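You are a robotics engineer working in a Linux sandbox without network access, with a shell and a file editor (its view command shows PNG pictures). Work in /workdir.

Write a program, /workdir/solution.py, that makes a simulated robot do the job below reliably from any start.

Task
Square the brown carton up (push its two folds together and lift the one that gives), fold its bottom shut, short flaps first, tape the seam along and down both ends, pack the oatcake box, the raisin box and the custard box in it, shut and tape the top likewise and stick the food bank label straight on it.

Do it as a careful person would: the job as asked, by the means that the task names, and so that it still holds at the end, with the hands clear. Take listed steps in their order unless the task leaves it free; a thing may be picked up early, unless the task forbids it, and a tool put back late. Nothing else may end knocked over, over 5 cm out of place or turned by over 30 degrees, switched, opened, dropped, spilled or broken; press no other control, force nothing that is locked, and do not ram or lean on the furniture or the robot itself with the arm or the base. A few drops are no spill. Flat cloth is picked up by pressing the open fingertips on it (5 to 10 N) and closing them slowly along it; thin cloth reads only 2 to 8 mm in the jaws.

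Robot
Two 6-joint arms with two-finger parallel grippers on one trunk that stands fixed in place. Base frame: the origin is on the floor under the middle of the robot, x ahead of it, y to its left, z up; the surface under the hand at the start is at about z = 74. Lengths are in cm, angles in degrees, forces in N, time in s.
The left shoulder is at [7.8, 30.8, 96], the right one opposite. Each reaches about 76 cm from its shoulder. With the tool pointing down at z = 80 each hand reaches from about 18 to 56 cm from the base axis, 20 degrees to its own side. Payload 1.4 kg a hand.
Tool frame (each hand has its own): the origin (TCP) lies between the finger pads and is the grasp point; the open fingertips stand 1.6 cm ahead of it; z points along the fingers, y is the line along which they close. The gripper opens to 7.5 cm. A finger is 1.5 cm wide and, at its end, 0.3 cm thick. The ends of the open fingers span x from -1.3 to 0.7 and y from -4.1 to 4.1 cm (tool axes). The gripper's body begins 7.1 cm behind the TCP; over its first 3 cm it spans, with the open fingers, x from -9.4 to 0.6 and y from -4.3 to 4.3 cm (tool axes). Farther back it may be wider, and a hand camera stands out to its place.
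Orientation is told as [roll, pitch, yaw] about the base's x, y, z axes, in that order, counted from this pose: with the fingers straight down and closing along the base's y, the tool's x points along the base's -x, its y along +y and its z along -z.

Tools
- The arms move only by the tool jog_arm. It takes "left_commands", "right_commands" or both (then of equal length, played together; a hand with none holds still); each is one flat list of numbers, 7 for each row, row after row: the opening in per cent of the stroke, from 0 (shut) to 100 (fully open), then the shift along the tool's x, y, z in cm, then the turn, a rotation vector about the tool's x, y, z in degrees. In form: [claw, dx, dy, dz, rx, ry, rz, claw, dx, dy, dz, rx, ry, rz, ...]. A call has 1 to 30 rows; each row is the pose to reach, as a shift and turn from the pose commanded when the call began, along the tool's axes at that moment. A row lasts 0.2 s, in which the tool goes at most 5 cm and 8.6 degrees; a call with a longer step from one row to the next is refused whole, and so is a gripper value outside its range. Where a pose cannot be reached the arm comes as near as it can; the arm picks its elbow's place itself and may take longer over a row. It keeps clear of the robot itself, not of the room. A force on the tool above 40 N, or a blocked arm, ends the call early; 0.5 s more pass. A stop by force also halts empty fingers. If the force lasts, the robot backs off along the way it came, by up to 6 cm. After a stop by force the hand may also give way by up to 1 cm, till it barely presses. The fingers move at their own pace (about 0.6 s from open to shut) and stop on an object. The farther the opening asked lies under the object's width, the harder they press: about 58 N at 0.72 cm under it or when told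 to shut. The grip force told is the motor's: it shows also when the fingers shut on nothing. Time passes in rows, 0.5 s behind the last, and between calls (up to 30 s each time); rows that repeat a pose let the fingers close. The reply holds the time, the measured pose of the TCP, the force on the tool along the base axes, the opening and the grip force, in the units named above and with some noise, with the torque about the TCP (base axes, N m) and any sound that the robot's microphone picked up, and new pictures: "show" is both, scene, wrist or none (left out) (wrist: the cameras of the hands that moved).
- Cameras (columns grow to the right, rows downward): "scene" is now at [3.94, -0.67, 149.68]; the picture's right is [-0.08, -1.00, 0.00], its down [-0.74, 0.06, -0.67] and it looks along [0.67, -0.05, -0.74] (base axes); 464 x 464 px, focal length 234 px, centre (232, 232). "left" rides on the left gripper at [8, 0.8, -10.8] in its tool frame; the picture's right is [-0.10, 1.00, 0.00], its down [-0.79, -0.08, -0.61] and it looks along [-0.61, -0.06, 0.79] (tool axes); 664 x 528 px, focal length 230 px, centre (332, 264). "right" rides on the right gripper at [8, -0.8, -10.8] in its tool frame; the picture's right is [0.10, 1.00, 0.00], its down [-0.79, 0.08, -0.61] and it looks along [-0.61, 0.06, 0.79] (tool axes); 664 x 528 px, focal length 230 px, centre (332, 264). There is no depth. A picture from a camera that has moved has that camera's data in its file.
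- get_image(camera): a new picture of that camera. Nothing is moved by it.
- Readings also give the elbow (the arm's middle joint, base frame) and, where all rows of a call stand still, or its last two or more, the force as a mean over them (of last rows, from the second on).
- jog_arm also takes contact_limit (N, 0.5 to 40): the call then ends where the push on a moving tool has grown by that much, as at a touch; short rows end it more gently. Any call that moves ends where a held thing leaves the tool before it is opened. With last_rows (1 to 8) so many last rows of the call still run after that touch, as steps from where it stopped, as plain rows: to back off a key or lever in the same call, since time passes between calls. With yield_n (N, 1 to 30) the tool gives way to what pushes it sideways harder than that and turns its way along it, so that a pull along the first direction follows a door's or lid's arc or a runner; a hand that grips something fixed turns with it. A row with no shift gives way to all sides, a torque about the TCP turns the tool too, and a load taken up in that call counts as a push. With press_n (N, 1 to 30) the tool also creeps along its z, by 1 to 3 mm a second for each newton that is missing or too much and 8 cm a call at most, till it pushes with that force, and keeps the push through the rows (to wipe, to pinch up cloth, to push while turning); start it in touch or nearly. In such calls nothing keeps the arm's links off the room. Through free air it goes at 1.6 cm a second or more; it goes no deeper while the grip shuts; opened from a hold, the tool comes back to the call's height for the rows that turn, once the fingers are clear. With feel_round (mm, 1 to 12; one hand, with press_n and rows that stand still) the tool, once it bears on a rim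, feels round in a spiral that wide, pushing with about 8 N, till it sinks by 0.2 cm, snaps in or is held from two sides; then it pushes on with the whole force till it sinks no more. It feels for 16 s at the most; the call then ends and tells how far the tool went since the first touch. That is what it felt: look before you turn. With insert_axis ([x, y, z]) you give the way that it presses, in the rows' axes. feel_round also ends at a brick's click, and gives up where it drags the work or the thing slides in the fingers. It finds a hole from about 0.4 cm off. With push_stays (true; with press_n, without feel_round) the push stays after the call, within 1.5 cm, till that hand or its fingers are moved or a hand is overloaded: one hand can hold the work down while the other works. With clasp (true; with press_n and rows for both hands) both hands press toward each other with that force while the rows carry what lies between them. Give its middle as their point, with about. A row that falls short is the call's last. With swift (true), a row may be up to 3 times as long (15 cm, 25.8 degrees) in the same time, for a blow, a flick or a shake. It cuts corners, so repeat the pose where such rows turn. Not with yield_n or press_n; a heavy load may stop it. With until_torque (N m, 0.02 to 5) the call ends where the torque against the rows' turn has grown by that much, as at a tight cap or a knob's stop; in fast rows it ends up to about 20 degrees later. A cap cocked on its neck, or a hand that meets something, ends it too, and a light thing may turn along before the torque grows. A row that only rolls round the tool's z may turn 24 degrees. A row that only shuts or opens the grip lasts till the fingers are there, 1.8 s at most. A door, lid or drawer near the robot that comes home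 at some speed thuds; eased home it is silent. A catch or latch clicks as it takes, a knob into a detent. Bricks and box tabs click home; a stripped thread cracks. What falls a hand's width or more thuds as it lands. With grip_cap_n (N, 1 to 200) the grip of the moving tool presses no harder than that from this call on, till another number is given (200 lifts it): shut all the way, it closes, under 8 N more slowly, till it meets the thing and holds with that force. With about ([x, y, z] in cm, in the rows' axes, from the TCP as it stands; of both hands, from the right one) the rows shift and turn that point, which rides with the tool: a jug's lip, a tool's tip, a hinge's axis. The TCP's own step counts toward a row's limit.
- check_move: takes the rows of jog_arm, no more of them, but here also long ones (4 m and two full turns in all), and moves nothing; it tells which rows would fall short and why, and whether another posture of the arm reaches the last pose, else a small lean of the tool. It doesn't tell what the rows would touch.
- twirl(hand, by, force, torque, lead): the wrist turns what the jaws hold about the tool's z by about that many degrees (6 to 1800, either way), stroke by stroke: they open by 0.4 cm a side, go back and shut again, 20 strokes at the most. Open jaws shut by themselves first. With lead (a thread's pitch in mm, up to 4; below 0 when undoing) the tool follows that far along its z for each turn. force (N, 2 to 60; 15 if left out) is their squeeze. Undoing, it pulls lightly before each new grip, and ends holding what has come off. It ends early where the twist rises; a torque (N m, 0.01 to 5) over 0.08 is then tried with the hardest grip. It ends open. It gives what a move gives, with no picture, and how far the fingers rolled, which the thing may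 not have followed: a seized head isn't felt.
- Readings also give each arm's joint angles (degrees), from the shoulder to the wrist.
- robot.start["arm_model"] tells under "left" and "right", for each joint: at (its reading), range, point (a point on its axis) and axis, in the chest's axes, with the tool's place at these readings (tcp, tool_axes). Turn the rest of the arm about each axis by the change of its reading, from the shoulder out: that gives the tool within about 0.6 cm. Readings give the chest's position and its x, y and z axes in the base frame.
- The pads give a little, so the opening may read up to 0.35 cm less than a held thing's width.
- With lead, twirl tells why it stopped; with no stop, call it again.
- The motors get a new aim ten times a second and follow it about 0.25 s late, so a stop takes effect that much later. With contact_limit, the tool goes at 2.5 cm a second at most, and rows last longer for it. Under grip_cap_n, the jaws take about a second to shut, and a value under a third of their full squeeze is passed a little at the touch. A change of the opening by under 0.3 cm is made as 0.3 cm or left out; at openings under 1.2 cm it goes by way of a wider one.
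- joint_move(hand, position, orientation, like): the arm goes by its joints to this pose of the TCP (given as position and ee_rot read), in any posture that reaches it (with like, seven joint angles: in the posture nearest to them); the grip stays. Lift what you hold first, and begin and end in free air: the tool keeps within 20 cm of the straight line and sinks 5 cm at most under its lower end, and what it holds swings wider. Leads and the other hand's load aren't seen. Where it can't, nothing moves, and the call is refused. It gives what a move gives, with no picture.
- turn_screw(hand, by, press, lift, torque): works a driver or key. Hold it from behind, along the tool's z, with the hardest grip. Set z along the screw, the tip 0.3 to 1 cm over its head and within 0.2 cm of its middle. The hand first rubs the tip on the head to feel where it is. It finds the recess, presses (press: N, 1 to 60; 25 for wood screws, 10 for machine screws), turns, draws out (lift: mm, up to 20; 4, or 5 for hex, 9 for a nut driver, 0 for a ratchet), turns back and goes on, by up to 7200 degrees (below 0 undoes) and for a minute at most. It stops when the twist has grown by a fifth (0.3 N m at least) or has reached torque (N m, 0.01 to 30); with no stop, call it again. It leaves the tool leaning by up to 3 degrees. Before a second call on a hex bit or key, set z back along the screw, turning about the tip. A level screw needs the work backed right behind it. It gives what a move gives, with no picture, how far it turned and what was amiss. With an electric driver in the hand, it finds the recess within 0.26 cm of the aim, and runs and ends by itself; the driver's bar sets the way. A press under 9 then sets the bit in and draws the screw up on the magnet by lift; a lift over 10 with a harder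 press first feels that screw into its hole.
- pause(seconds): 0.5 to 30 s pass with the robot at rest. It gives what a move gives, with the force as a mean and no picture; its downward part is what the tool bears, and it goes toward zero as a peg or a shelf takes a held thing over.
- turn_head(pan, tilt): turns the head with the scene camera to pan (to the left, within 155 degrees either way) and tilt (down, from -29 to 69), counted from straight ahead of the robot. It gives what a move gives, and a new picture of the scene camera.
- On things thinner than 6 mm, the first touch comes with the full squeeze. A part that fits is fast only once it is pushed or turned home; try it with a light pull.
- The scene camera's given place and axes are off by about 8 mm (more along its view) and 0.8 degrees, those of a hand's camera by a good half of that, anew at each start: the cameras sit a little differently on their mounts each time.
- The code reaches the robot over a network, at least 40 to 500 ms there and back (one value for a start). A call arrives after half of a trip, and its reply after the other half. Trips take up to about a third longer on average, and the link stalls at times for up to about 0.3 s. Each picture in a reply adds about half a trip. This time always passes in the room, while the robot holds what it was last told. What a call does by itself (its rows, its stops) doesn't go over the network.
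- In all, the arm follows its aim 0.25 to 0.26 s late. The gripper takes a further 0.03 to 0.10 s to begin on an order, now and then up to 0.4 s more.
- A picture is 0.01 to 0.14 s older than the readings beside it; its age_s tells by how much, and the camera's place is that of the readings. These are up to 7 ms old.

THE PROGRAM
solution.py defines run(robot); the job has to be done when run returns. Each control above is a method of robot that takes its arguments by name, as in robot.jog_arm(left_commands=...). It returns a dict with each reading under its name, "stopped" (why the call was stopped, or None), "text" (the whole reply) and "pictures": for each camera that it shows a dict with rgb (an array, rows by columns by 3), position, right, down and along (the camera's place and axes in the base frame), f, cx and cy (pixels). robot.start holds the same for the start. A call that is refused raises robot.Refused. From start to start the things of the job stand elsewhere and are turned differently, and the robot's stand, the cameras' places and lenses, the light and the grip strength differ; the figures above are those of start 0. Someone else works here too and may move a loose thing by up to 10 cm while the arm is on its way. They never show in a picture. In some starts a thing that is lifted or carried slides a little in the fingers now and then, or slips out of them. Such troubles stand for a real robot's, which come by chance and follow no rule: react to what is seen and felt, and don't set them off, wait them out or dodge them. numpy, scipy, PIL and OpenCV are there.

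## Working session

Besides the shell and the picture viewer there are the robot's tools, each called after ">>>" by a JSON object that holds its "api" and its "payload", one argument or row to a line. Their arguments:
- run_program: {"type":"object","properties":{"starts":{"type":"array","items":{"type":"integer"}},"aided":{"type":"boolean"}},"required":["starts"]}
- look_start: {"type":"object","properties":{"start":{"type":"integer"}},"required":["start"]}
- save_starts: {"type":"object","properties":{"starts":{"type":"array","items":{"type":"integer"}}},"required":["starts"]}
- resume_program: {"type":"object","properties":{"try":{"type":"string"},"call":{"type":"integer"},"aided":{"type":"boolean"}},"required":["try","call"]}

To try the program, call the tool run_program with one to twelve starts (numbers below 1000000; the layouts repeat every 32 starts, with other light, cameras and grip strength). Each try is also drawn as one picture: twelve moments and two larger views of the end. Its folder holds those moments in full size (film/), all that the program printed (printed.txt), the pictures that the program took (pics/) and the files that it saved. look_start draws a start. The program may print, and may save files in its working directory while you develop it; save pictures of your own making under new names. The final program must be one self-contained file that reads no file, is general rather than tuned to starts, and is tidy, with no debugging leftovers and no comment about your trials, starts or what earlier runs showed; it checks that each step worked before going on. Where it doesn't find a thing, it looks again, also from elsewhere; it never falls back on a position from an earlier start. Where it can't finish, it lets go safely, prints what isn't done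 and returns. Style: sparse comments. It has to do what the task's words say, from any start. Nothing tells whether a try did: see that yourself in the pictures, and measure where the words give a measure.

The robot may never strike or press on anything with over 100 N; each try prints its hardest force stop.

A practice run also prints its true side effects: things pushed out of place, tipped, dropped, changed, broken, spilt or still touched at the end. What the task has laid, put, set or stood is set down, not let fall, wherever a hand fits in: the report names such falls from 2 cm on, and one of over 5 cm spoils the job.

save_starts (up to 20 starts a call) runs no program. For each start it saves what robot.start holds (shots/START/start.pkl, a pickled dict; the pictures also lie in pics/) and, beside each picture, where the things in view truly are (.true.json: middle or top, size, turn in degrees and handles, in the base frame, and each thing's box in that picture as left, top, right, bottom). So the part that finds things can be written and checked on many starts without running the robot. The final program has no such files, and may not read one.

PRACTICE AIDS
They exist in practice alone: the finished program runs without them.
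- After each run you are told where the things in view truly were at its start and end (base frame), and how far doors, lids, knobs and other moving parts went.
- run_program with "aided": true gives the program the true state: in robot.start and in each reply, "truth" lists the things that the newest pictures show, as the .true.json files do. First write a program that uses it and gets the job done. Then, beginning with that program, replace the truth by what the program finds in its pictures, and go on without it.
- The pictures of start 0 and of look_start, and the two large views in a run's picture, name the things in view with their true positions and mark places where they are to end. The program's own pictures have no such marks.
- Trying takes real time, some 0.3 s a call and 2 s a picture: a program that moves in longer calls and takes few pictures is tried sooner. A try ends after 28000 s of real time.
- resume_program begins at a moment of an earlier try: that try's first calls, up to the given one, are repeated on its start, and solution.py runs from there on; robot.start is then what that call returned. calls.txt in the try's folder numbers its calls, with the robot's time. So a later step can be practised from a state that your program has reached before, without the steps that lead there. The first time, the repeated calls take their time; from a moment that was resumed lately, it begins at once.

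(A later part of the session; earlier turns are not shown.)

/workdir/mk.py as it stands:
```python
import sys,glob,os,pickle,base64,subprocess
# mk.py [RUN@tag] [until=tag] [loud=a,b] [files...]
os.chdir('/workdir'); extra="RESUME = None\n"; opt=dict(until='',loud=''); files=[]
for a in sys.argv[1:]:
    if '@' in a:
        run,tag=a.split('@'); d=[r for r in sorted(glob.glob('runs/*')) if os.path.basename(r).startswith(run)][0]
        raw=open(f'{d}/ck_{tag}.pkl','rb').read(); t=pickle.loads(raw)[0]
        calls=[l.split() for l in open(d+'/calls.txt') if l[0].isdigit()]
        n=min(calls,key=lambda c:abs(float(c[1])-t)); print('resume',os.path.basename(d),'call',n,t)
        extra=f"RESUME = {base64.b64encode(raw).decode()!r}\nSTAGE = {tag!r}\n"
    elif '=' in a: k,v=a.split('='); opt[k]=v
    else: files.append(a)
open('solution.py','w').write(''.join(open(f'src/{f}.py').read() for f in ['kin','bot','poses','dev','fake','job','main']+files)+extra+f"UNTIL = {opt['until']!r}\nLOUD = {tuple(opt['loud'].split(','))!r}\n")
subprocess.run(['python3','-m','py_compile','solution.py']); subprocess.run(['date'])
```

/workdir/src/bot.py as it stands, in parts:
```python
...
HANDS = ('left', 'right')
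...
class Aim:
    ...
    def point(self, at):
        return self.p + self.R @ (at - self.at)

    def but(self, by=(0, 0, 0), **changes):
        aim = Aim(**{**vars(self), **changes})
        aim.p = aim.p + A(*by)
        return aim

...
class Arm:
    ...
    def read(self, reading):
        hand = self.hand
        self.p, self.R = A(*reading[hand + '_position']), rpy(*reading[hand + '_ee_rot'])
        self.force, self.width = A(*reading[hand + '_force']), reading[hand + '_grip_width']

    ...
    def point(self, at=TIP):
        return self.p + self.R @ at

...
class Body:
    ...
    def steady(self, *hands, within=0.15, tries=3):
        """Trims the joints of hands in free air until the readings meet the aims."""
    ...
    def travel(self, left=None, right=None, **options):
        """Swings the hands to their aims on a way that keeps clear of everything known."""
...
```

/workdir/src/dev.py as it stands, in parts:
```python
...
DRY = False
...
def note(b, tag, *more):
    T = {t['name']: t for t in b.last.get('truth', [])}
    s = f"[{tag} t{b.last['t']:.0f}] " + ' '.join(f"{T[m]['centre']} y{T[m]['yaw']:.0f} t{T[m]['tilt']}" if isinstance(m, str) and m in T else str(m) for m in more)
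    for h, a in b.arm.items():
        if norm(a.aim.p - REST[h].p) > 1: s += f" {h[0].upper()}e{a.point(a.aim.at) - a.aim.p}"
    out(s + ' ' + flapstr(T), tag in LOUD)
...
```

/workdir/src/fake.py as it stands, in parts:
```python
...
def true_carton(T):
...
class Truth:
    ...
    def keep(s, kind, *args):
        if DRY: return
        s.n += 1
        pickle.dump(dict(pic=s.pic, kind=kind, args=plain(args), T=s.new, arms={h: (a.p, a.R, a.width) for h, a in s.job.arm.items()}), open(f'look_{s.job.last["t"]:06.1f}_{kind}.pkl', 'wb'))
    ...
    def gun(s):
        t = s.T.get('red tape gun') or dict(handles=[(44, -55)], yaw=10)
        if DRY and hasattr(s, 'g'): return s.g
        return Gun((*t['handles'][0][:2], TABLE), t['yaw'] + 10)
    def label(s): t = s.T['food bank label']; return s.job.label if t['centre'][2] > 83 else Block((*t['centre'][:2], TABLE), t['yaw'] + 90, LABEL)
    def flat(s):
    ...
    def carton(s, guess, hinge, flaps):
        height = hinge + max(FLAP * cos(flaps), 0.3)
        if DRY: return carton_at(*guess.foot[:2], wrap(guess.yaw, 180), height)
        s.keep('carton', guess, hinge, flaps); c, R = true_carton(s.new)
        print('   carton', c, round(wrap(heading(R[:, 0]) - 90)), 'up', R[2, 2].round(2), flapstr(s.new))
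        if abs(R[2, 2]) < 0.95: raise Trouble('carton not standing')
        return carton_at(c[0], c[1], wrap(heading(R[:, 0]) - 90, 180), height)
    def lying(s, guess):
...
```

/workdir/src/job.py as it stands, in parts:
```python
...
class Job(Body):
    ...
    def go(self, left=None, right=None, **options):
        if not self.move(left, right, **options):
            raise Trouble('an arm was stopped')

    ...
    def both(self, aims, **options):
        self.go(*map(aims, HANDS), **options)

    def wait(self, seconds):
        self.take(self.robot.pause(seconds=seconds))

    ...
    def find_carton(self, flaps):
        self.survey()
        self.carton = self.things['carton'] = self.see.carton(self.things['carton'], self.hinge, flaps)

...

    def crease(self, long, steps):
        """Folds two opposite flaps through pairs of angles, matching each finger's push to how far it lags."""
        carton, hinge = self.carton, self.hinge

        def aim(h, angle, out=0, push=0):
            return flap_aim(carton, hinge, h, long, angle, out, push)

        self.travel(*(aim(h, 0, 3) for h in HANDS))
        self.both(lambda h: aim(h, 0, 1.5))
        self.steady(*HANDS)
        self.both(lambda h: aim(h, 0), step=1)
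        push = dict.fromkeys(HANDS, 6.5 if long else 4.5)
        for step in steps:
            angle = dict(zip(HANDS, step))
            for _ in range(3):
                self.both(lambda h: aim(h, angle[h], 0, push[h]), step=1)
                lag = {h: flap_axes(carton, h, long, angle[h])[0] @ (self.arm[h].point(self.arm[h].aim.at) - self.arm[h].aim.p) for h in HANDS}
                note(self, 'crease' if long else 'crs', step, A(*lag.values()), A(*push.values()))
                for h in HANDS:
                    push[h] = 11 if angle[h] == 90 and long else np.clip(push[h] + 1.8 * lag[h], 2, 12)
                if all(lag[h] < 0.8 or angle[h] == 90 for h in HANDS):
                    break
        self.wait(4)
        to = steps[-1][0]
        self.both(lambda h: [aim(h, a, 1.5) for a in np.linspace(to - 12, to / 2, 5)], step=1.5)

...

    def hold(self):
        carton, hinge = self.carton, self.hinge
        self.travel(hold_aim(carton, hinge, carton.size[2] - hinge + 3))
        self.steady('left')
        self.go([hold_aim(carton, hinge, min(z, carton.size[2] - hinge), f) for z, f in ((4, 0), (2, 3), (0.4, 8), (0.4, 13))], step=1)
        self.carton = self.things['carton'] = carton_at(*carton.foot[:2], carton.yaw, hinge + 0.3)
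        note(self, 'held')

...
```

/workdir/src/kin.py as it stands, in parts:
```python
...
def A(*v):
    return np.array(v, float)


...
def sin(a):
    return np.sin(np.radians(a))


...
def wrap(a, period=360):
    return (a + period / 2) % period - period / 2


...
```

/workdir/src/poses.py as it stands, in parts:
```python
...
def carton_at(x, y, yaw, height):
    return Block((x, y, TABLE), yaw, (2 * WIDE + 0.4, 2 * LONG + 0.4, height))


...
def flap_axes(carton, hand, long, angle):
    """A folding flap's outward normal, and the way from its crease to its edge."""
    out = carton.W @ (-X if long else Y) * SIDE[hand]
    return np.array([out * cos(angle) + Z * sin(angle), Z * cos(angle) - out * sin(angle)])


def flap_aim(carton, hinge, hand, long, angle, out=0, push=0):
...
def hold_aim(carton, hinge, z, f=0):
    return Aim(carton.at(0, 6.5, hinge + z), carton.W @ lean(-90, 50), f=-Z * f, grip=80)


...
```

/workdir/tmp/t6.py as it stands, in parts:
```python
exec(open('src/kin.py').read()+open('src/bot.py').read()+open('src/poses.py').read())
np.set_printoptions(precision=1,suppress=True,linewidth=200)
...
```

```bash
cd /workdir && cat dry.py v.py tmp/gk.py; ls; ls tmp | head -100
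```

```text
import sys,pickle,json,os,base64,importlib.util,numpy as np,time
os.chdir('/workdir/tmp')
spec=importlib.util.spec_from_file_location('sol','/workdir/solution.py'); S=importlib.util.module_from_spec(spec); spec.loader.exec_module(S)
S.DRY=True; S.Eyes=S.Truth
class Mock:
    class Refused(Exception): pass
    def __init__(s,n):
        s.start=pickle.load(open(f'/workdir/shots/{n}/start.pkl','rb'))
        T={}
        for c in ['scene','left','right']:
            for t in json.load(open(f'/workdir/shots/{n}/pics/000_{c}.true.json'))['things']: T[t['name']]=t
        T.setdefault('brown carton',dict(name='brown carton',centre=[46,-17,74],yaw=-90))
        s.start['truth']=list(T.values())
        s.r=dict(s.start)
        if S.RESUME:
            _,st,last=pickle.loads(base64.b64decode(S.RESUME)); s.start=dict(s.start,**last); s.r=dict(s.start)
        s.r['text']='t: 0'
    def jog_arm(s,**k):
        s.r=dict(s.r); n=0
        for h in S.HANDS:
            rows=k.get(h+'_commands')
            if rows:
                n=len(rows)//7; a=ARMS[h].aim; s.r[h+'_position']=list(a.point(S.TCP)); s.r[h+'_ee_rot']=list(S.to_rpy(a.R))
                fn=[f.f_code.co_name for f in frames()]
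                s.r[h+'_grip_width']=max(rows[-7]*.075,5.4 if 'lift_box' in fn or 'pack' in fn or 'park' in fn else 2.2 if 'take_gun' in fn else 0)
                if 'pin' in fn and h=='left' and a.f[2]<-10 and a.p[2]>73.4: s.r[h+'_position'][2]+=0
                if 'run_tape' in fn and h=='right' and a.f[1]>2 and a.p[2]>JOB[0].hinge+74.5: s.r[h+'_position'][1]+=2
        s.r['t']=round(s.r['t']+n*.2+.7,1)
        return s.r
    def pause(s,seconds): s.r=dict(s.r,t=s.r['t']+seconds); return s.r
    def __getattr__(s,k): return lambda **kw: s.r
def frames():
    f=sys._getframe()
    while f: yield f; f=f.f_back
_cmd=S.Arm.command; worst={}; LAST={}; ARMS={}; JOB=[]
def cmd(s,aim):
    q,m=aim.joints(s.hand); ARMS[s.hand]=s
    fn=next(f.f_code.co_name for f in frames() if f.f_code.co_name in vars(S.Job) and f.f_code.co_name not in('go','both','one'))
    def rec(k,v,lim):
        k=(fn,k,s.hand[0])
        if v<worst.get(k,(lim,))[0]: worst[k]=(round(v,1),aim.p.round(),q.round())
    rec('ik',m,2); B=LAST[s.hand]=S.balls(s.hand,q,(aim.grip or 0)*.075); rec('plate',min(S.off_plate(B),S.off_plate(S.balls(s.hand,q+S.give(s.hand,q,aim.p,aim.f)))),.5); rec('table',(B[12:,2]-B[12:,3]).min()-74,.3)
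    for name,b in JOB[0].things.items():
        if name not in('carton','gun') and fn not in('lift_box','park','release') and (name,fn)!=('feeder','stick_label'): rec(name,b.gap(B),.3)
        if name=='carton' and fn=='stick_label': rec(name,b.gap(B[12:]),.3)
    if len(LAST)==2: rec('apart',S.apart(*LAST.values()),2)
    return _cmd(s,aim)
S.Arm.command=cmd
FL=[]
_pin=S.Job.pin
def pin(s,flat): FL[:]=[*flat.foot[:2].round(),round(flat.yaw),round(s.opening_slack(flat),1)]; FL[:]=map(float,FL); return _pin(s,flat)
S.Job.pin=pin
_i=S.Job.__init__
def init(s,r): _i(s,r); JOB[:]=[s]
S.Job.__init__=init
_sw=S.Job.swivel_gun
def sw(s,gun,to): s.see.g=to; _sw(s,gun,to)
S.Job.swivel_gun=sw
_mr=S.Job.make_room
def mr(s):
    by=min(58-s.things['feeder'].corners()[:,0].min(),3.8)
    if by>1.5: t=s.see.T['food bank label']; t['centre']=[t['centre'][0]+by,*t['centre'][1:]]
    _mr(s)
S.Job.make_room=mr
for n in eval(f'[{sys.argv[1]}]'):
    lines=[]; S.print=lambda *a: lines.append(' '.join(map(str,a))); t0=time.time()
    m=Mock(n); worst.clear(); LAST.clear()
    try: S.run(m)
    except Exception as e:
        import traceback; print(traceback.format_exc()[-500:])
    print(n,'end',lines[-1],f'cpu {time.time()-t0:.0f}', getattr(JOB[0],'spot',S.Block((0,0,0),0,(0,0,0))).foot[:2].round(),FL)
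    for k,w in worst.items(): print('   ',*k,*(w if len(sys.argv)>2 else w[:1]))
import sys,glob,os; sys.path.insert(0,'/workdir/tmp')
from PIL import Image, ImageDraw
# usage: v.py run cols pic[:x0,y0,x1,y1[:scale]] ...   (run = number or 'L')
runs=sorted(glob.glob('/workdir/runs/*'))
ims=[]
def rd(a): return runs[-1] if a=='L' else [r for r in runs if os.path.basename(r).startswith(a)][0]
d=rd(sys.argv[1]); cols=int(sys.argv[2])
for a in sys.argv[3:]:
    p=a.split(':')
    for f in sorted(glob.glob(f'{d}/pics/{p[0]}*.png') or glob.glob(f'{d}/{p[0]}*.png')):
        im=Image.open(f).convert('RGB')
        if len(p)>1 and p[1]: im=im.crop(tuple(map(int,p[1].split(','))))
        if len(p)>2: k=float(p[2]); im=im.resize((int(im.width*k),int(im.height*k)),Image.LANCZOS)
        ImageDraw.Draw(im).text((3,3),os.path.basename(f)[:-4],fill=(255,255,0)); ims.append(im)
w=max(i.width for i in ims);h=max(i.height for i in ims)
M=Image.new('RGB',(w*min(cols,len(ims)),h*((len(ims)+cols-1)//cols)))
for k,im in enumerate(ims): M.paste(im,((k%cols)*w,(k//cols)*h))
M.save('/workdir/tmp/m.png'); print(M.size)
import sys,json; sys.path.insert(0,'src')
from kin import *
np.set_printoptions(precision=0,suppress=True,linewidth=200)
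def truth(n):
    T={}
    for c in ['left','right','scene']:
        for t in json.load(open(f'/workdir/shots/{n}/pics/000_{c}.true.json'))['things']: T[t['name']]=t
    return T
if __name__=='__main__':
  for n in range(32):
    T=truth(n); g=T.get('red tape gun'); c=T['brown carton']
    if not g: print(n,'nogun'); continue
    a=np.radians(g['yaw']+10); xg=A(np.cos(a),np.sin(a),0); p=A(*g['handles'][0])+2*xg
    s=f"{n:2d} c{A(*c['centre'][:2])} {c['yaw']:4.0f} h{p[:2]} {g['yaw']:4.0f} |"
    for sg in (1,-1):
        for gam in (90,60,45,30):
            z=np.cos(np.radians(gam))*xg-np.sin(np.radians(gam))*Z
            q,m=ik('right',p,frame(z,sg*(xg+Z*(gam<90))))
            s+=f" {m:4.0f}"
        s+=' |'
    print(s)
__pycache__
dry.py
dry2.py
mk.py
mk.sh
old
pics
runs
shots
solution.py
src
src_bak1
start0
tmp
v.py
body.py
body2.py
bodyP.pkl
bx.py
ck_creased.pkl
ck_gun.pkl
ck_held.pkl
ck_laid.pkl
ck_lift.pkl
ck_near.pkl
ck_out.pkl
ck_pin.pkl
ck_pinch.pkl
ck_short.pkl
ck_square.pkl
ck_stand.pkl
ck_top.pkl
d1.py
dryall.txt
flip.py
flip2.py
fr.py
full.txt
g1.py
g2.py
gk.py
gm.py
hv.py
lay.py
lay0.png
lay1.png
lay2.py
log.pkl
m.png
m2.png
mont.py
pin.py
sp.py
t1.py
t2.py
t3.py
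t4.py
t5.py
t6.py
```

View /workdir/runs/066_start27/film.png

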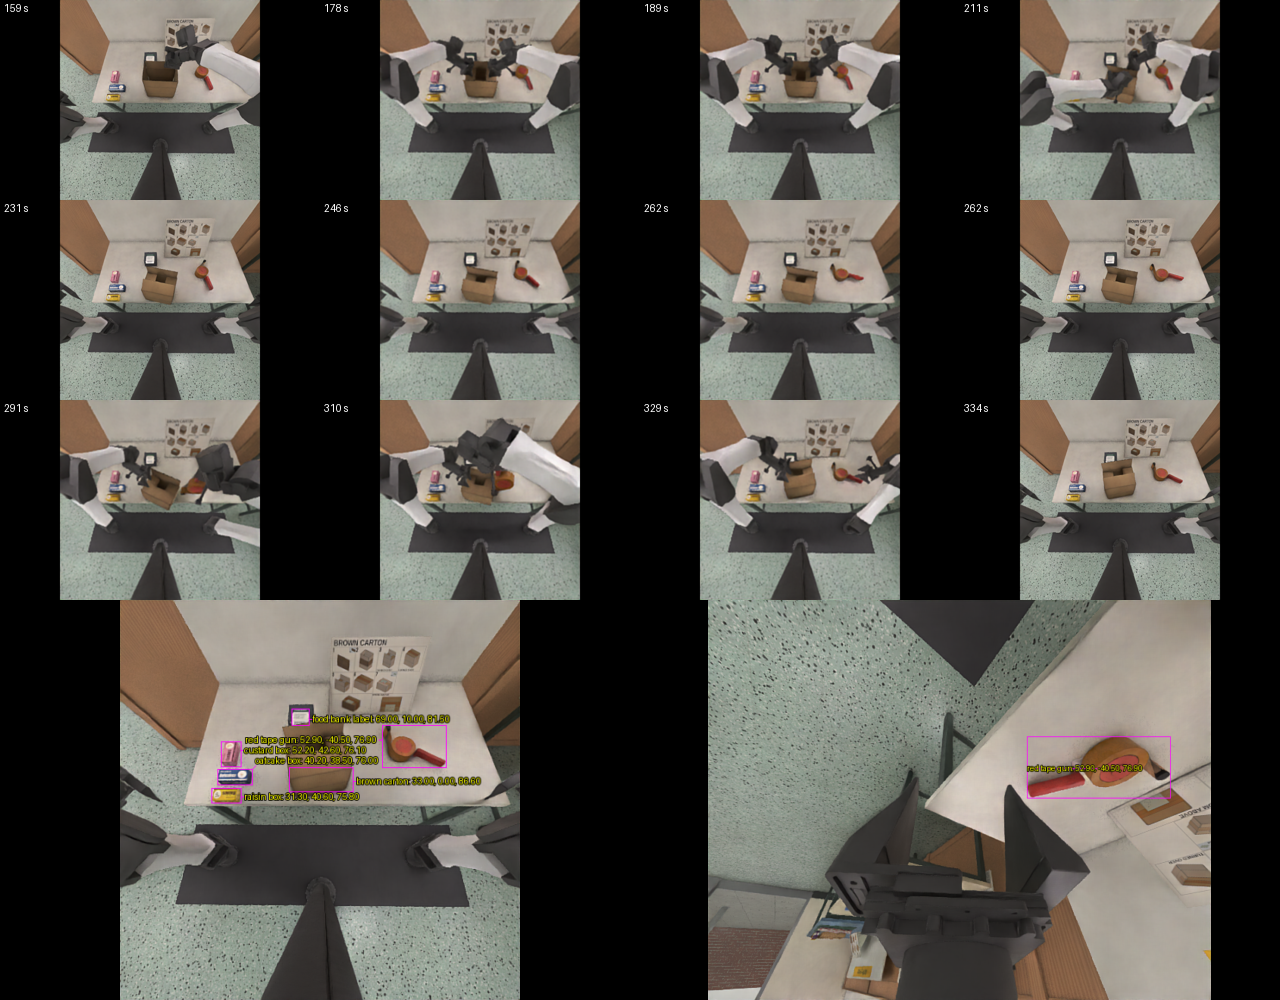

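```bash
cd /workdir && for r in 063 064 065; do echo == $r; grep -E "crease|short|held" runs/$r*/full.txt | cut -c1-170 | tail -22; done; echo == 047; cut -c1-200 runs/047*/printed.txt | head -30
```

```text
== 063
[short bent t176] Le[0.1 0.2 0. ] Re[-0.2 -0.3 -0.1] ftf=2 lbf=144 lw=91 rbf=143
[short t192] Le[0.1 0. -0.2] Re[-0.  0. -0.3] ftf=2 lbf=87 lw=91 rbf=86
[held t266] Le[-0.3 0.9 -1.9] bbf=40 btf=6 fbf=-4 lbf=120 rbf=88
== 064
== 065
[crease t174] 38 [-0.2 -0. ] [0. -0.2] [4.3 -0. ] [4.1 -0.2] Le[0.1 -0.1 -0.2] Re[0.1 -0.2 -0.1] lbf=37 lw=91 rbf=34
[crease t175] 46 [-0. -0.] [-0. -0.2] [4. -0.1] [4.2 -0.5] Le[0.2 0. -0. ] Re[0.1 -0.1 -0.1] lbf=42 lw=91 rbf=41
[crease t176] 61 [0.4 0.4] [0.2 0.4] [3.9 -0.2] [4.1 -0.7] Le[0.2 -0.2 0.5] Re[0.1 0.2 0.4] lbf=56 lw=91 rbf=56
[crease t177] 76 [0.1 0.3] [0.1 0.3] [4.5 0.5] [4.5 -0.2] Le[0.2 -0.3 0.2] Re[0.1 0.3 0.1] lbf=76 lw=91 rbf=74
[crease t178] 91 [-0.2 -0.1] [0. 0.2] [4.6 1. ] [4.6 0.3] Le[0.3 0.1 -0.2] Re[0.1 0.2 0. ] lbf=99 lw=91 rbf=92
[crease t179] 106 [-0.3 -0.3] [-0.5 -0.4] [4.3 0.8] [4.6 0.6] Le[-0.1 0.4 -0.2] Re[-0.3 -0.5 -0.3] lbf=117 lw=91 rbf=115
[crease t180] 121 [-0.2 -0.1] [-0.3 -0.1] [3.8 0.4] [3.9 0.1] Le[-0.1 0.2 -0.1] Re[-0.2 -0.3 -0.2] lbf=131 lw=91 rbf=129
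[crease t181] 136 [-0. -0.1] [-0.1 -0.1] [3.5 0.2] [3.4 -0.1] Le[0.1 0.1 0. ] Re[-0.1 -0.1 0. ] lbf=144 lw=91 rbf=141
[crease t182] 148 [-0. -0.] [-0.1 -0.1] [3.4 0.1] [3.3 -0.3] Le[0. 0.1 0. ] Re[-0.1 -0.1 -0. ] lbf=156 lw=91 rbf=154
[short t190] Le[0. -0. -0.3] Re[-0.1 -0. -0.4] lbf=92 lw=91 rbf=91
[crease t202] 14 [-0.1 0.2] [-0.8 0.1] [6.5 0. ] [6.5 0. ] Le[0.2 -0.  0.1] Re[-0.8 -0. -0.1] bbf=16 fbf=16 lbf=92 lw=92 rbf=91
[crease t203] 22 [0.1 -0.4] [0.2 0.1] [6.3 0.2] [5.3 0.2] Le[-0.3 -0.2 -0.3] Re[0.2 -0.1 0.1] bbf=17 fbf=19 lbf=92 lw=92 rbf=91
[crease t204] 30 [0.1 -0.4] [0.7 -0. ] [6.5 -0.3] [5.7 0.3] Le[-0.3 -0.4 -0.3] Re[0.6 -0.1 0.3] bbf=20 fbf=26 lbf=92 lw=92 rbf=91
[crease t204] 38 [0.3 -0.4] [0.7 -0.2] [6.7 -0.9] [6.7 0.2] Le[-0.5 -0.4 -0.2] Re[0.6 -0.1 0.3] bbf=29 btf=2 fbf=32 lbf=92 lw=92 rbf=91
[crease t205] 46 [0.1 -0.4] [-0.6 -0.2] [7.1 -1.6] [7.7 -0. ] Le[-0.4 -0.4 -0.2] Re[-0.3 0. -0.6] bbf=52 btf=2 fbf=42 lbf=92 lw=92 rbf=91
[crease t206] 61 [0. -0.1] [-1.1 0.1] [7.3 -2.1] [6.7 -0.4] Le[-0.1 -0.4 -0. ] Re[-0.6 -0.1 -0.9] bbf=73 btf=6 fbf=57 ftf=-2 lbf=92 lw=92 rbf=91
[crease t207] 76 [1. 0.6] [-0.2 0.2] [7.4 -2.3] [5.1 -0.3] Le[0.3 -0.5 1.1] Re[-0.3 -0.3 -0.2] bbf=66 btf=11 fbf=59 ftf=-6 lbf=92 lw=92 rbf=91
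[crease t208] 76 [1. 0.6] [-0.2 0.1] [8.9 -1.4] [4.8 0. ] Le[0.3 -0.6 1.1] Re[-0.2 -0.3 -0.2] bbf=66 btf=11 fbf=59 ftf=-6 lbf=92 lw=92 rbf=91
[crease t209] 76 [0.9 0.5] [-0.2 0.1] [10.3 -0.6] [4.5 0.2] Le[0.3 -0.6 1. ] Re[-0.2 -0.3 -0.2] bbf=66 btf=11 fbf=59 ftf=-6 lbf=92 lw=92 rbf=91
[crease t210] 76 [0.2 0.3] [-0.2 0.2] [11.6 0.2] [4.2 0.4] Le[0.3 -0.6 0.3] Re[-0.3 -0.3 -0.2] bbf=66 btf=10 fbf=68 ftf=-5 lbf=92 lw=92 rbf=91
[crease t211] 90 [1.5 0.4] [1.1 -0.7] [11.9 0.7] [3.8 0.8] Le[0.4 -0.6 1.5] Re[0.6 -0.4 1.1] bbf=66 btf=14 fbf=69 ftf=-9 lbf=92 lw=92 rbf=91
[held t263] Le[-1.9 0.3 -0.4] bbf=36 btf=2 fbf=39 ftf=-3 lbf=98 lw=89 rbf=90
== 047
carton [39.  -5.5 91.7] [-2.9 -2.9 -5.1 -5.1]
[near] t195 L[28.9 -3.7 97.8] e[ 0.1 0.1 -0.1] F[-2 -1 2] R[49.1 -6.3 98.2] e[-0. -0.1 0.3] F[-3 0 -1] btf=1 bw=92 lbf=103 lw=88 rbf=102 rw=88 |brown [31.3, -4.8, 86.6] y-93 t90
[(8, 5, 5)] t197 L[32. -3.9 98.1] e[0.3 0. 0.2] F[-6 4 0] R[45.6 -5.9 98. ] e[-0.7 0.1 0.1] F[0 0 0] bbf=10 btf=1 bw=93 fbf=10 lbf=103 lw=87 rbf=102 rw=87 |brown [30.9, -4.6, 86.6] y-94 t90
[(16, 4, 3)] t198 L[32.4 -4.2 97.6] e[-0.2 -0.1 -0.2] F[-7 3 0] R[45.8 -6. 98. ] e[ 0.4 -0.  0.2] F[ 9 -1 3] bbf=11 btf=1 bw=93 fbf=12 lbf=103 lw=87 rbf=102 rw=87 |brown [31.3, -4.3, 86.6] y-95 t90
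[(28, 5, 5)] t199 L[33.2 -4.3 97.1] e[-0.6 -0.2 -0.3] F[-8 2 3] R[45.3 -6. 97.9] e[ 1.2 -0.1 0.5] F[9 0 3] bbf=15 btf=1 bw=93 fbf=20 lbf=103 lw=87 rbf=102 rw=87 |brown [31.4, -4.3, 86.6] y-95 t90
[(42, 5, 8)] t201 L[34.3 -4.4 96.3] e[-0.8 -0.2 -0.3] F[-8 0 6] R[42.3 -5.8 95.9] e[-0.6 -0. -0.8] F[2 0 3] bbf=52 btf=2 bw=93 fbf=32 lbf=103 lw=87 rbf=102 rw=87 |brown [31.5, -4.3, 86.6] y-95 t90
[(58, 6, 5)] t202 L[35.7 -4.5 95.2] e[-0.6 -0.2 -0.2] F[-7 0 7] R[42.2 -5.8 95.4] e[ 0.6 -0.1 0. ] F[ 7 -2 4] bbf=57 btf=4 bw=93 fbf=54 ftf=-2 lbf=103 lw=87 rbf=102 rw=87 |brown [31.7, -4.3, 86.6] y-9
[(74, 7, 6)] t203 L[37. -4.4 93.3] e[-0.2 -0. -0.6] F[-2 4 6] R[40.3 -5.9 93. ] e[-0.5 -0.2 -0.8] F[6 1 4] bbf=83 btf=3 bw=93 fbf=82 ftf=-1 lbf=103 lw=87 rbf=102 rw=87 |brown [31.6, -4.3, 86.6] y-95 t
[(90, 5, 4)] t204 L[37.6 -4.7 92.6] e[ 0.1 -0.3 0.4] F[-1 0 8] R[40.5 -5.6 92.2] e[ 0. 0. -0.] F[ 0 -1 4] bbf=90 btf=2 bw=93 fbf=91 lbf=103 lw=87 rbf=102 rw=87 |brown [31.5, -4.3, 86.6] y-95 t90
[dwell] t215 L[37.6 -4.7 92.6] e[ 0.1 -0.3 0.4] F[-1 0 8] R[40.5 -5.6 92.2] e[ 0. 0. -0.] F[0 0 5] bbf=90 btf=2 bw=93 fbf=91 lbf=103 lw=87 rbf=102 rw=87 |brown [31.5, -4.3, 86.6] y-95 t90
[back] t217 L[34.3 -4.1 97.1] e[ 0.  0. -0.4] F[ 1 -1 -2] R[43.5 -5.9 97.8] e[-0.2 -0.  0.3] F[-6 0 -1] bbf=53 btf=2 bw=93 fbf=53 lbf=103 lw=87 rbf=102 rw=87 |brown [31.5, -4.3, 86.6] y-95 t90
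[off] t218 L[ 34.4  0.8 102.2] e[ 0.1 -0. -0.3] F[ 0 -4 0] R[ 41.6 -17.9 101.4] e[-0.1 -0. -0.1] F[ 0 0 -1] bbf=53 btf=2 bw=93 fbf=53 lbf=103 lw=87 rbf=102 rw=87 |brown [31.5, -4.3, 86.6] y-95 t90
[4] t223 L[39.6 0.4 96.1] e[ 0.3 -0.1 0.4] F[ 0 -1 3] R[ 41.6 -17.9 101.3] e[-0.1 -0.1 -0.2] F[2 0 1] bbf=54 btf=2 bw=93 fbf=53 lbf=103 lw=87 rbf=102 rw=87 |brown [31.5, -4.3, 86.6] y-95 t90
[2] t224 L[39.7 0.3 94.3] e[ 0.3 -0.2 0.6] F[ 3 -1 7] R[ 41.6 -17.9 101.3] e[-0.1 -0.1 -0.2] F[2 0 0] bbf=69 btf=2 bw=93 fbf=70 lbf=103 lw=87 rbf=102 rw=87 |brown [31.5, -4.3, 86.6] y-95 t90
[0.4] t225 L[39.7 0.4 92.5] e[ 0.3 -0.1 0.4] F[-2 1 10] R[ 41.6 -17.9 101.3] e[-0.1 -0.1 -0.2] F[2 1 0] bbf=88 btf=2 bw=93 fbf=89 lbf=103 lw=87 rbf=102 rw=87 |brown [31.5, -4.3, 86.6] y-95 t90
[0.4] t226 L[39.4 0.4 92.2] e[ 0. -0.1 0.1] F[-4 1 14] R[ 41.6 -17.9 101.3] e[-0.1 -0.1 -0.2] F[3 1 2] bbf=91 btf=2 bw=93 fbf=91 lbf=103 lw=87 rbf=102 rw=87 |brown [31.5, -4.3, 86.6] y-95 t90
```

```bash
cd /workdir && ls runs/066*/pics | head -30; python3 - <<'E'
import pickle,glob,sys
for f in sorted(glob.glob('runs/066*/look*.pkl')):
    d=pickle.load(open(f,'rb')); print(f, d['T'].get('red tape gun'))
E
sed -n 1,200p runs/066*/calls.txt | awk '$2>228 && $2<285' | cut -c1-150
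```

```text
154_scene.json
154_scene.png
163_scene.json
163_scene.png
172_scene.json
172_scene.png
178_scene.json
178_scene.png
184_right.json
184_right.png
192_scene.json
192_scene.png
212_scene.json
212_scene.png
runs/066_start27/look_0231.2_carton.pkl None
runs/066_start27/look_0293.6_roller.pkl {'name': 'red tape gun', 'centre': [29.1, -21.2, 102.3], 'size': [30.7, 12.5, 5.8], 'yaw': 43.0, 'tilt': 91, 'foot_top_z': [86.7, 118.0], 'handles': [[29.2, -19.8, 111.7]]}
runs/066_start27/look_0334.2_carton.pkl {'name': 'red tape gun', 'centre': [52.9, -40.5, 76.9], 'size': [30.7, 12.5, 5.8], 'yaw': 57.0, 'tilt': 0, 'foot_top_z': [74.0, 79.8], 'handles': [[49.2, -49.3, 76.9]]}
121 231.2 s jog_arm
122 231.3 s get_image
123 234.3 s jog_arm
124 235.7 s jog_arm
125 237.6 s jog_arm
126 240.2 s jog_arm
127 241.8 s jog_arm
128 243.0 s jog_arm
129 246.5 s jog_arm
130 246.6 s get_image
131 249.5 s jog_arm
132 251.0 s jog_arm
133 252.9 s jog_arm
134 255.5 s jog_arm
135 257.3 s jog_arm
136 258.6 s jog_arm
137 261.8 s jog_arm
138 261.9 s get_image
139 267.6 s jog_arm
140 268.5 s jog_arm
141 269.3 s jog_arm
142 270.1 s jog_arm
143 272.8 s jog_arm
144 272.9 s get_image
145 276.0 s jog_arm
146 277.2 s jog_arm
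147 278.1 s jog_arm
148 278.9 s jog_arm
149 279.8 s jog_arm
150 281.0 s jog_arm
151 283.1 s jog_arm
152 284.9 s jog_arm
```

```bash
cd /workdir && python3 - <<'E'
import re
s=open('src/fake.py').read()
s=s.replace("""        if DRY and hasattr(s, 'g'): return s.g
""","""        if DRY and hasattr(s, 'g'): return s.g
        if 'gun' in s.job.things and 'red tape gun' not in s.new: return s.job.things['gun']
""")
s=s.replace("""s.keep('carton', guess, hinge, flaps); c, R = true_carton(s.new)
""","""s.keep('carton', guess, hinge, flaps)
        if true_carton(s.new) is None: print('   no carton truth'); return carton_at(*guess.foot[:2], wrap(guess.yaw, 180), height)
        c, R = true_carton(s.new)
""")
open('src/fake.py','w').write(s)
s=open('src/job.py').read()
a=s.index("    def crease(self, long, steps):"); b=s.index("    def hold(self):")
s=s[:a]+'''    def crease(self, long, angles):
        """Folds two opposite flaps together, matching the fingers' push to how far they lag."""
        carton, hinge = self.carton, self.hinge

        def aim(h, angle, out=0, push=0, down=0):
            aim = flap_aim(carton, hinge, h, long, angle, out, push)
            return aim.but(f=aim.f - Z * down)

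        self.travel(*(aim(h, 0, 3) for h in HANDS))
        self.both(lambda h: aim(h, 0, 1.5))
        self.steady(*HANDS)
        self.both(lambda h: aim(h, 0), step=1)
        push, down = 5.5 if long else 4, dict.fromkeys(HANDS, 0)
        for angle in angles:
            for _ in range(3):
                self.both(lambda h: aim(h, angle, 0, push, down[h]), step=1)
                off = {h: arm.point(arm.aim.at) - arm.aim.p for h, arm in self.arm.items()}
                lag = np.mean([flap_axes(carton, h, long, angle)[0] @ off[h] for h in HANDS])
                note(self, 'crease' if long else 'crs', angle, round(lag, 2), round(push, 1), A(*down.values()))
                push = np.clip(push + 1.8 * lag, 2, 12)
                for h in HANDS:
                    down[h] = np.clip(down[h] + 1.5 * (off[h][2] - lag * sin(angle)), -3, 3)
                if lag < 0.45:
                    break
        if long:
            self.both(lambda h: aim(h, angle, 0, 9))
        self.wait(4)
        self.both(lambda h: [aim(h, a, 1.5) for a in np.linspace(angle - 12, angle / 2, 5)], step=1.5)

    def fold(self):
        carton, hinge = self.carton, self.hinge
        self.crease(False, (14, 24, 34, 46, 60, 75, 92, 110, 130, 146))
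        self.both(lambda h: flap_aim(carton, hinge, h, False, 50, 4), step=2)
        note(self, 'short')
        self.crease(True, (12, 18, 24, 30, 36, 43, 50, 58, 66, 74, 82, 90))
        self.go(self.left.aim.but((0, 3, 4)), self.right.aim.but((-1, -6, 3)))
        note(self, 'short')
        self.things['carton'] = carton_at(*carton.foot[:2], carton.yaw, hinge + 4.8)
        self.find_carton(53)

'''+s[b:]
open('src/job.py','w').write(s)
s=open('src/poses.py').read()
s=s.replace("f=-Z * f, grip=80)","f=-Z * f, grip=100)")
open('src/poses.py','w').write(s)
E
python3 mk.py 063@upend until=tape1 loud=crease,short,held,gun,wall,up,top && python3 dry.py 27
```

```text
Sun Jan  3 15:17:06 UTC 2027
resume 063_start27 call ['77', '163.9', 's', 'jog_arm'] 163.9
27 end tape1 300.4 cpu 1 [39. -1.] []
```

>>> {"api": "resume_program", "payload": {
  "try": "063_start27",
  "call": 77,
  "aided": true
}}

```text
start 27: the program ran to its end; ended at 313 s after 86 calls; force stops 0; side effects: none; picture: runs/067_start27/film.png
truly, at the start (base frame, cm): brown carton middle [43.8, -4.0, 74.2], turned -91.0 degrees; oatcake box middle [36.5, 20.0, 76.0], turned -87.0 degrees; brown carton inside top [39.3, -3.9, 81.8], turned -91.0 degrees; raisin box middle [46.7, 25.9, 75.8], turned 72.0 degrees; custard box middle [58.1, 17.8, 76.1], turned 4.0 degrees; food bank label middle [69.0, 10.0, 81.5], turned -90.0 degrees; brown carton front bottom flap middle [34.9, -3.8, 74.2], turned to 0.0 degrees (shut 90.0, open 0.0); brown carton left bottom flap middle [35.3, -0.3, 74.8], turned to 0.0 degrees (shut 90.0, open 0.0); brown carton back bottom flap middle [34.7, -18.8, 75.1], turned to 0.0 degrees (shut 90.0, open 0.0); brown carton left wall middle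 [43.8, -0.4, 74.8], turned to 2.0 degrees (shut 90.0, open 0.0); brown carton back wall middle [43.6, -18.9, 75.1], turned to 178.0 degrees (shut 90.0, open 0.0); brown carton front top flap middle [52.6, -4.1, 74.2], turned to 0.0 degrees (shut 90.0, open 0.0); brown carton left top flap middle [52.3, -0.5, 74.8], turned to 0.0 degrees (shut 90.0, open 0.0); brown carton back top flap middle [52.5, -19.1, 75.1], turned to 0.0 degrees (shut 90.0, open 0.0); red tape gun middle [53.4, -39.6, 76.9], turned 10.0 degrees
truly, at the end (base frame, cm): brown carton middle [32.7, 0.6, 86.6], turned -96.0 degrees; oatcake box middle [40.2, 38.5, 76.0], turned -89.0 degrees; brown carton inside top [40.3, -0.1, 91.1], turned -96.0 degrees; raisin box middle [31.3, 40.6, 75.8], turned 91.0 degrees; custard box middle [52.2, 42.6, 76.1], turned 0.0 degrees; food bank label middle [69.0, 10.0, 81.5], turned -90.0 degrees
truly, parts that move: brown carton front bottom flap turns from 90 (shut) to 0 (open) degrees: 0 at the start, 0 to 90.3 on the way, 90.3 at the end; brown carton left bottom flap turns from 90 (shut) to 0 (open) degrees: 0 at the start, 0 to 153.5 on the way, 90.3 at the end; brown carton back bottom flap turns from 90 (shut) to 0 (open) degrees: 0 at the start, -0.4 to 90.3 on the way, 90.2 at the end; brown carton left wall turns from 90 (shut) to 0 (open) degrees: 2 at the start, 2 to 92.4 on the way, 92.3 at the end; brown carton back wall turns from 90 (shut) to 0 (open) degrees: 178 at the start, 87.6 to 178 on the way, 87.7 at the end; brown carton front top flap turns from 90 (shut) to 0 (open) degrees: 0 at the start, -0.5 to 1.8 on the way, 0.4 at the end; brown carton left top flap turns from 90 (shut) to 0 (open) degrees: 0 at the start, 0 to 0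 on the way, 0 at the end; brown carton back top flap turns from 90 (shut) to 0 (open) degrees: 0 at the start, -0.4 to 1.3 on the way, 0.9 at the end
[short t189] Le[0.  0. -0.3] Re[-0.1 -0.1 -0.4] ftf=2 lbf=90 lw=91 rbf=89
[crease t201] 12 -0.33 5.5 [0. 0.] Le[0.2 -0.1 0.3] Re[-0.5 0.1 -0. ] bbf=15 fbf=12 lbf=90 lw=92 rbf=89
[crease t201] 18 0.14 4.9 [0.5 0.1] Le[-0.3 -0.3 -0.3] Re[0.1 0.1 0.1] bbf=16 fbf=13 lbf=90 lw=92 rbf=89
[crease t202] 24 0.49 5.2 [0. 0.2] Le[-0.6 -0.4 -0.2] Re[0.5 0. 0.2] bbf=18 fbf=15 lbf=90 lw=92 rbf=89
[crease t203] 24 0.29 6.1 [-0.5 0.2] Le[-0.4 -0.4 -0.1] Re[0.3 0. 0.1] bbf=19 fbf=17 lbf=90 lw=92 rbf=89
[crease t204] 30 0.29 6.6 [-0.8 0.1] Le[-0.1 -0.4 0. ] Re[0.4 0.1 0.2] bbf=24 fbf=25 lbf=90 lw=92 rbf=89
[crease t205] 36 0.06 7.1 [-1.  0.3] Le[-0.1 -0.5 0.1] Re[0.  0.1 -0. ] bbf=36 fbf=30 lbf=90 lw=92 rbf=89
[crease t206] 43 -0.14 7.2 [-0.9 0.1] Le[-0.2 -0.5 0.2] Re[-0.3 0.1 -0.4] bbf=48 fbf=36 lbf=90 lw=92 rbf=89
[crease t206] 50 -0.1 7.0 [-0.5 -0.3] Le[-0.1 -0.5 0.1] Re[-0.1 0.1 -0.3] bbf=54 fbf=45 lbf=90 lw=92 rbf=89
[crease t207] 58 0.06 6.8 [-0.1 -0.7] Le[-0.1 -0.6 0.2] Re[0.1 0.1 -0.2] bbf=60 fbf=55 lbf=90 lw=92 rbf=89
[crease t208] 66 -0.12 6.9 [0.1 -1. ] Le[-0.1 -0.6 0.1] Re[-0.1 0. -0.4] bbf=71 fbf=64 lbf=90 lw=92 rbf=89
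[crease t209] 74 -0.18 6.7 [0.4 -1.5] Le[0. -0.5 -0.1] Re[-0.2 0. -0.2] bbf=77 fbf=77 lbf=90 lw=92 rbf=89
[crease t210] 82 -0.12 6.4 [0.6 -1.5] Le[-0.1 0. -0.4] Re[0.2 0. 0.1] bbf=80 fbf=90 lbf=90 lw=92 rbf=90
[crease t211] 90 0.3 6.2 [0.1 -1.2] Le[0.2 -0.  0.3] Re[0.4 0. 0.3] bbf=86 fbf=90 lbf=90 lw=92 rbf=90
[short t220] Le[0.1 -0.1 -0.1] Re[0.  0. -0.2] bbf=52 fbf=52 lbf=90 lw=92 rbf=89
   carton [40.4 -0.4 86.6] 174 up -1.0 
fold1 225.0
[held t251] Le[0.5 0.1 0.2] bbf=88 fbf=90 lbf=90 lw=92 rbf=90
[gun t257] 7.51 [46.5 -46.9 74. ] 40 [-35.6 41.8 101.  29.1 61. 106.6] Le[0.4 0. 0.2] Re[0.1 0.1 -0.1] bbf=88 fbf=90 lbf=90 lw=92 rbf=90
[gun t258] 7.51 [-1.1 -0.3 2.2] Le[0.4 -0.  0.2] Re[0.1 0.1 0.1] bbf=88 fbf=90 rbf=90
[gun t260] 2.18 Le[0.4 -0.  0.2] Re[0.1 0.1 -0. ] bbf=88 fbf=90 rbf=90
   roller off [ 0.5 -0.1 -0.2]
[wall t277] [-0. -12.1 -5.9] Le[0.4 -0.  0.2] Re[-0.1 -1.2 -0.4] bbf=88 fbf=90 rbf=90
[up t281] -0.4 [0. -11.6 -0.5] Le[0.4 -0.  0.1] Re[0.1 0.5 -0.1] bbf=88 fbf=90 rbf=90
[up t282] 0.2 [0.1 -11.6  0.3] Le[0.3 -0.  0.1] Re[0.2 0.5 0.1] bbf=88 fbf=90 rbf=90
[up t282] 0.8 [0.2 -7.1 2.5] Le[0.3 -0.1 0.1] Re[0.7 5. 1.7] bbf=88 fbf=90 rbf=90
[top t288] [-1.  1.4 1.7] Le[0.2 -0.  0.1] Re[-1.1 -0.5 -0.8] bbf=90 fbf=90 rbf=90
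   carton [40.4 -0.2 86.6] 174 up -1.0 
tape1 312.6
```

```bash
cd /workdir && grep '!' runs/067*/full.txt; ls runs/067*/pics runs/067*/film; python3 v.py L 3 film/08:100,60,400,330:1.6 film/09:100,60,400,330:1.6 film/11:150,110,310,240:3
```

```text
  ! t280 heard: rip
  ! t282 heard: rip
  ! t288 heard: rip, rip, rip, rip
  ! t292 heard: snap
runs/067_start27/film:
00_159s.png
01_169s.png
02_189s.png
03_199s.png
04_225s.png
05_225s.png
06_240s.png
07_251s.png
08_271s.png
09_288s.png
10_313s.png
11_313s.png

runs/067_start27/pics:
150_scene.json
150_scene.png
159_scene.json
159_scene.png
165_scene.json
165_scene.png
170_right.json
170_right.png
178_scene.json
178_scene.png
199_scene.json
199_scene.png
(1440, 432)
```

View /workdir/tmp/m.png

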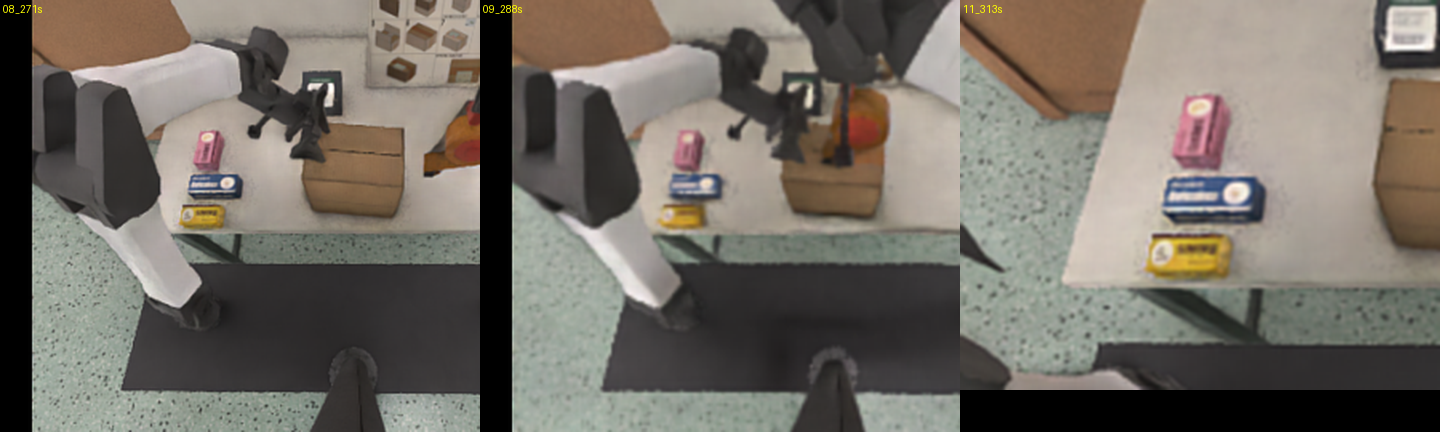

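```bash
cd /workdir && python3 v.py L 2 199_scene:170,110,320,250:4 178_scene:170,80,370,260:3
```

```text
(1200, 560)
```

View /workdir/tmp/m.png

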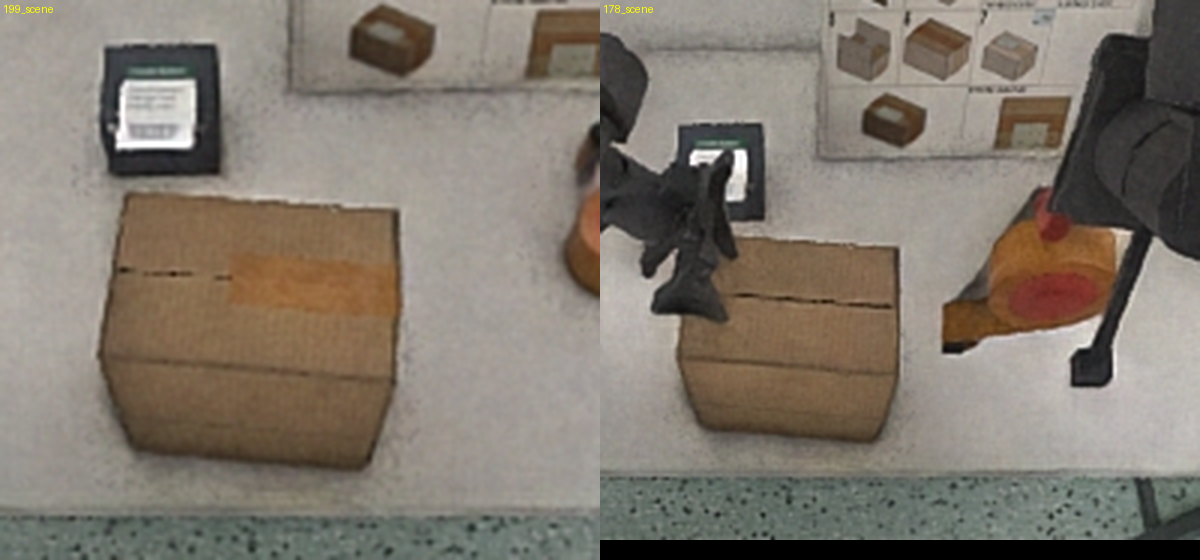

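```bash
cd /workdir && python3 mk.py 067@tape1 until=flip loud=clasp,swung,held,wall,up,top,toppled,pinched,stood && python3 dry.py 27
```

```text
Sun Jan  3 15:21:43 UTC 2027
resume 067_start27 call ['162', '312.6', 's', 'jog_arm'] 312.6
27 end flip 479.6 cpu 1 [39. -1.] []
```

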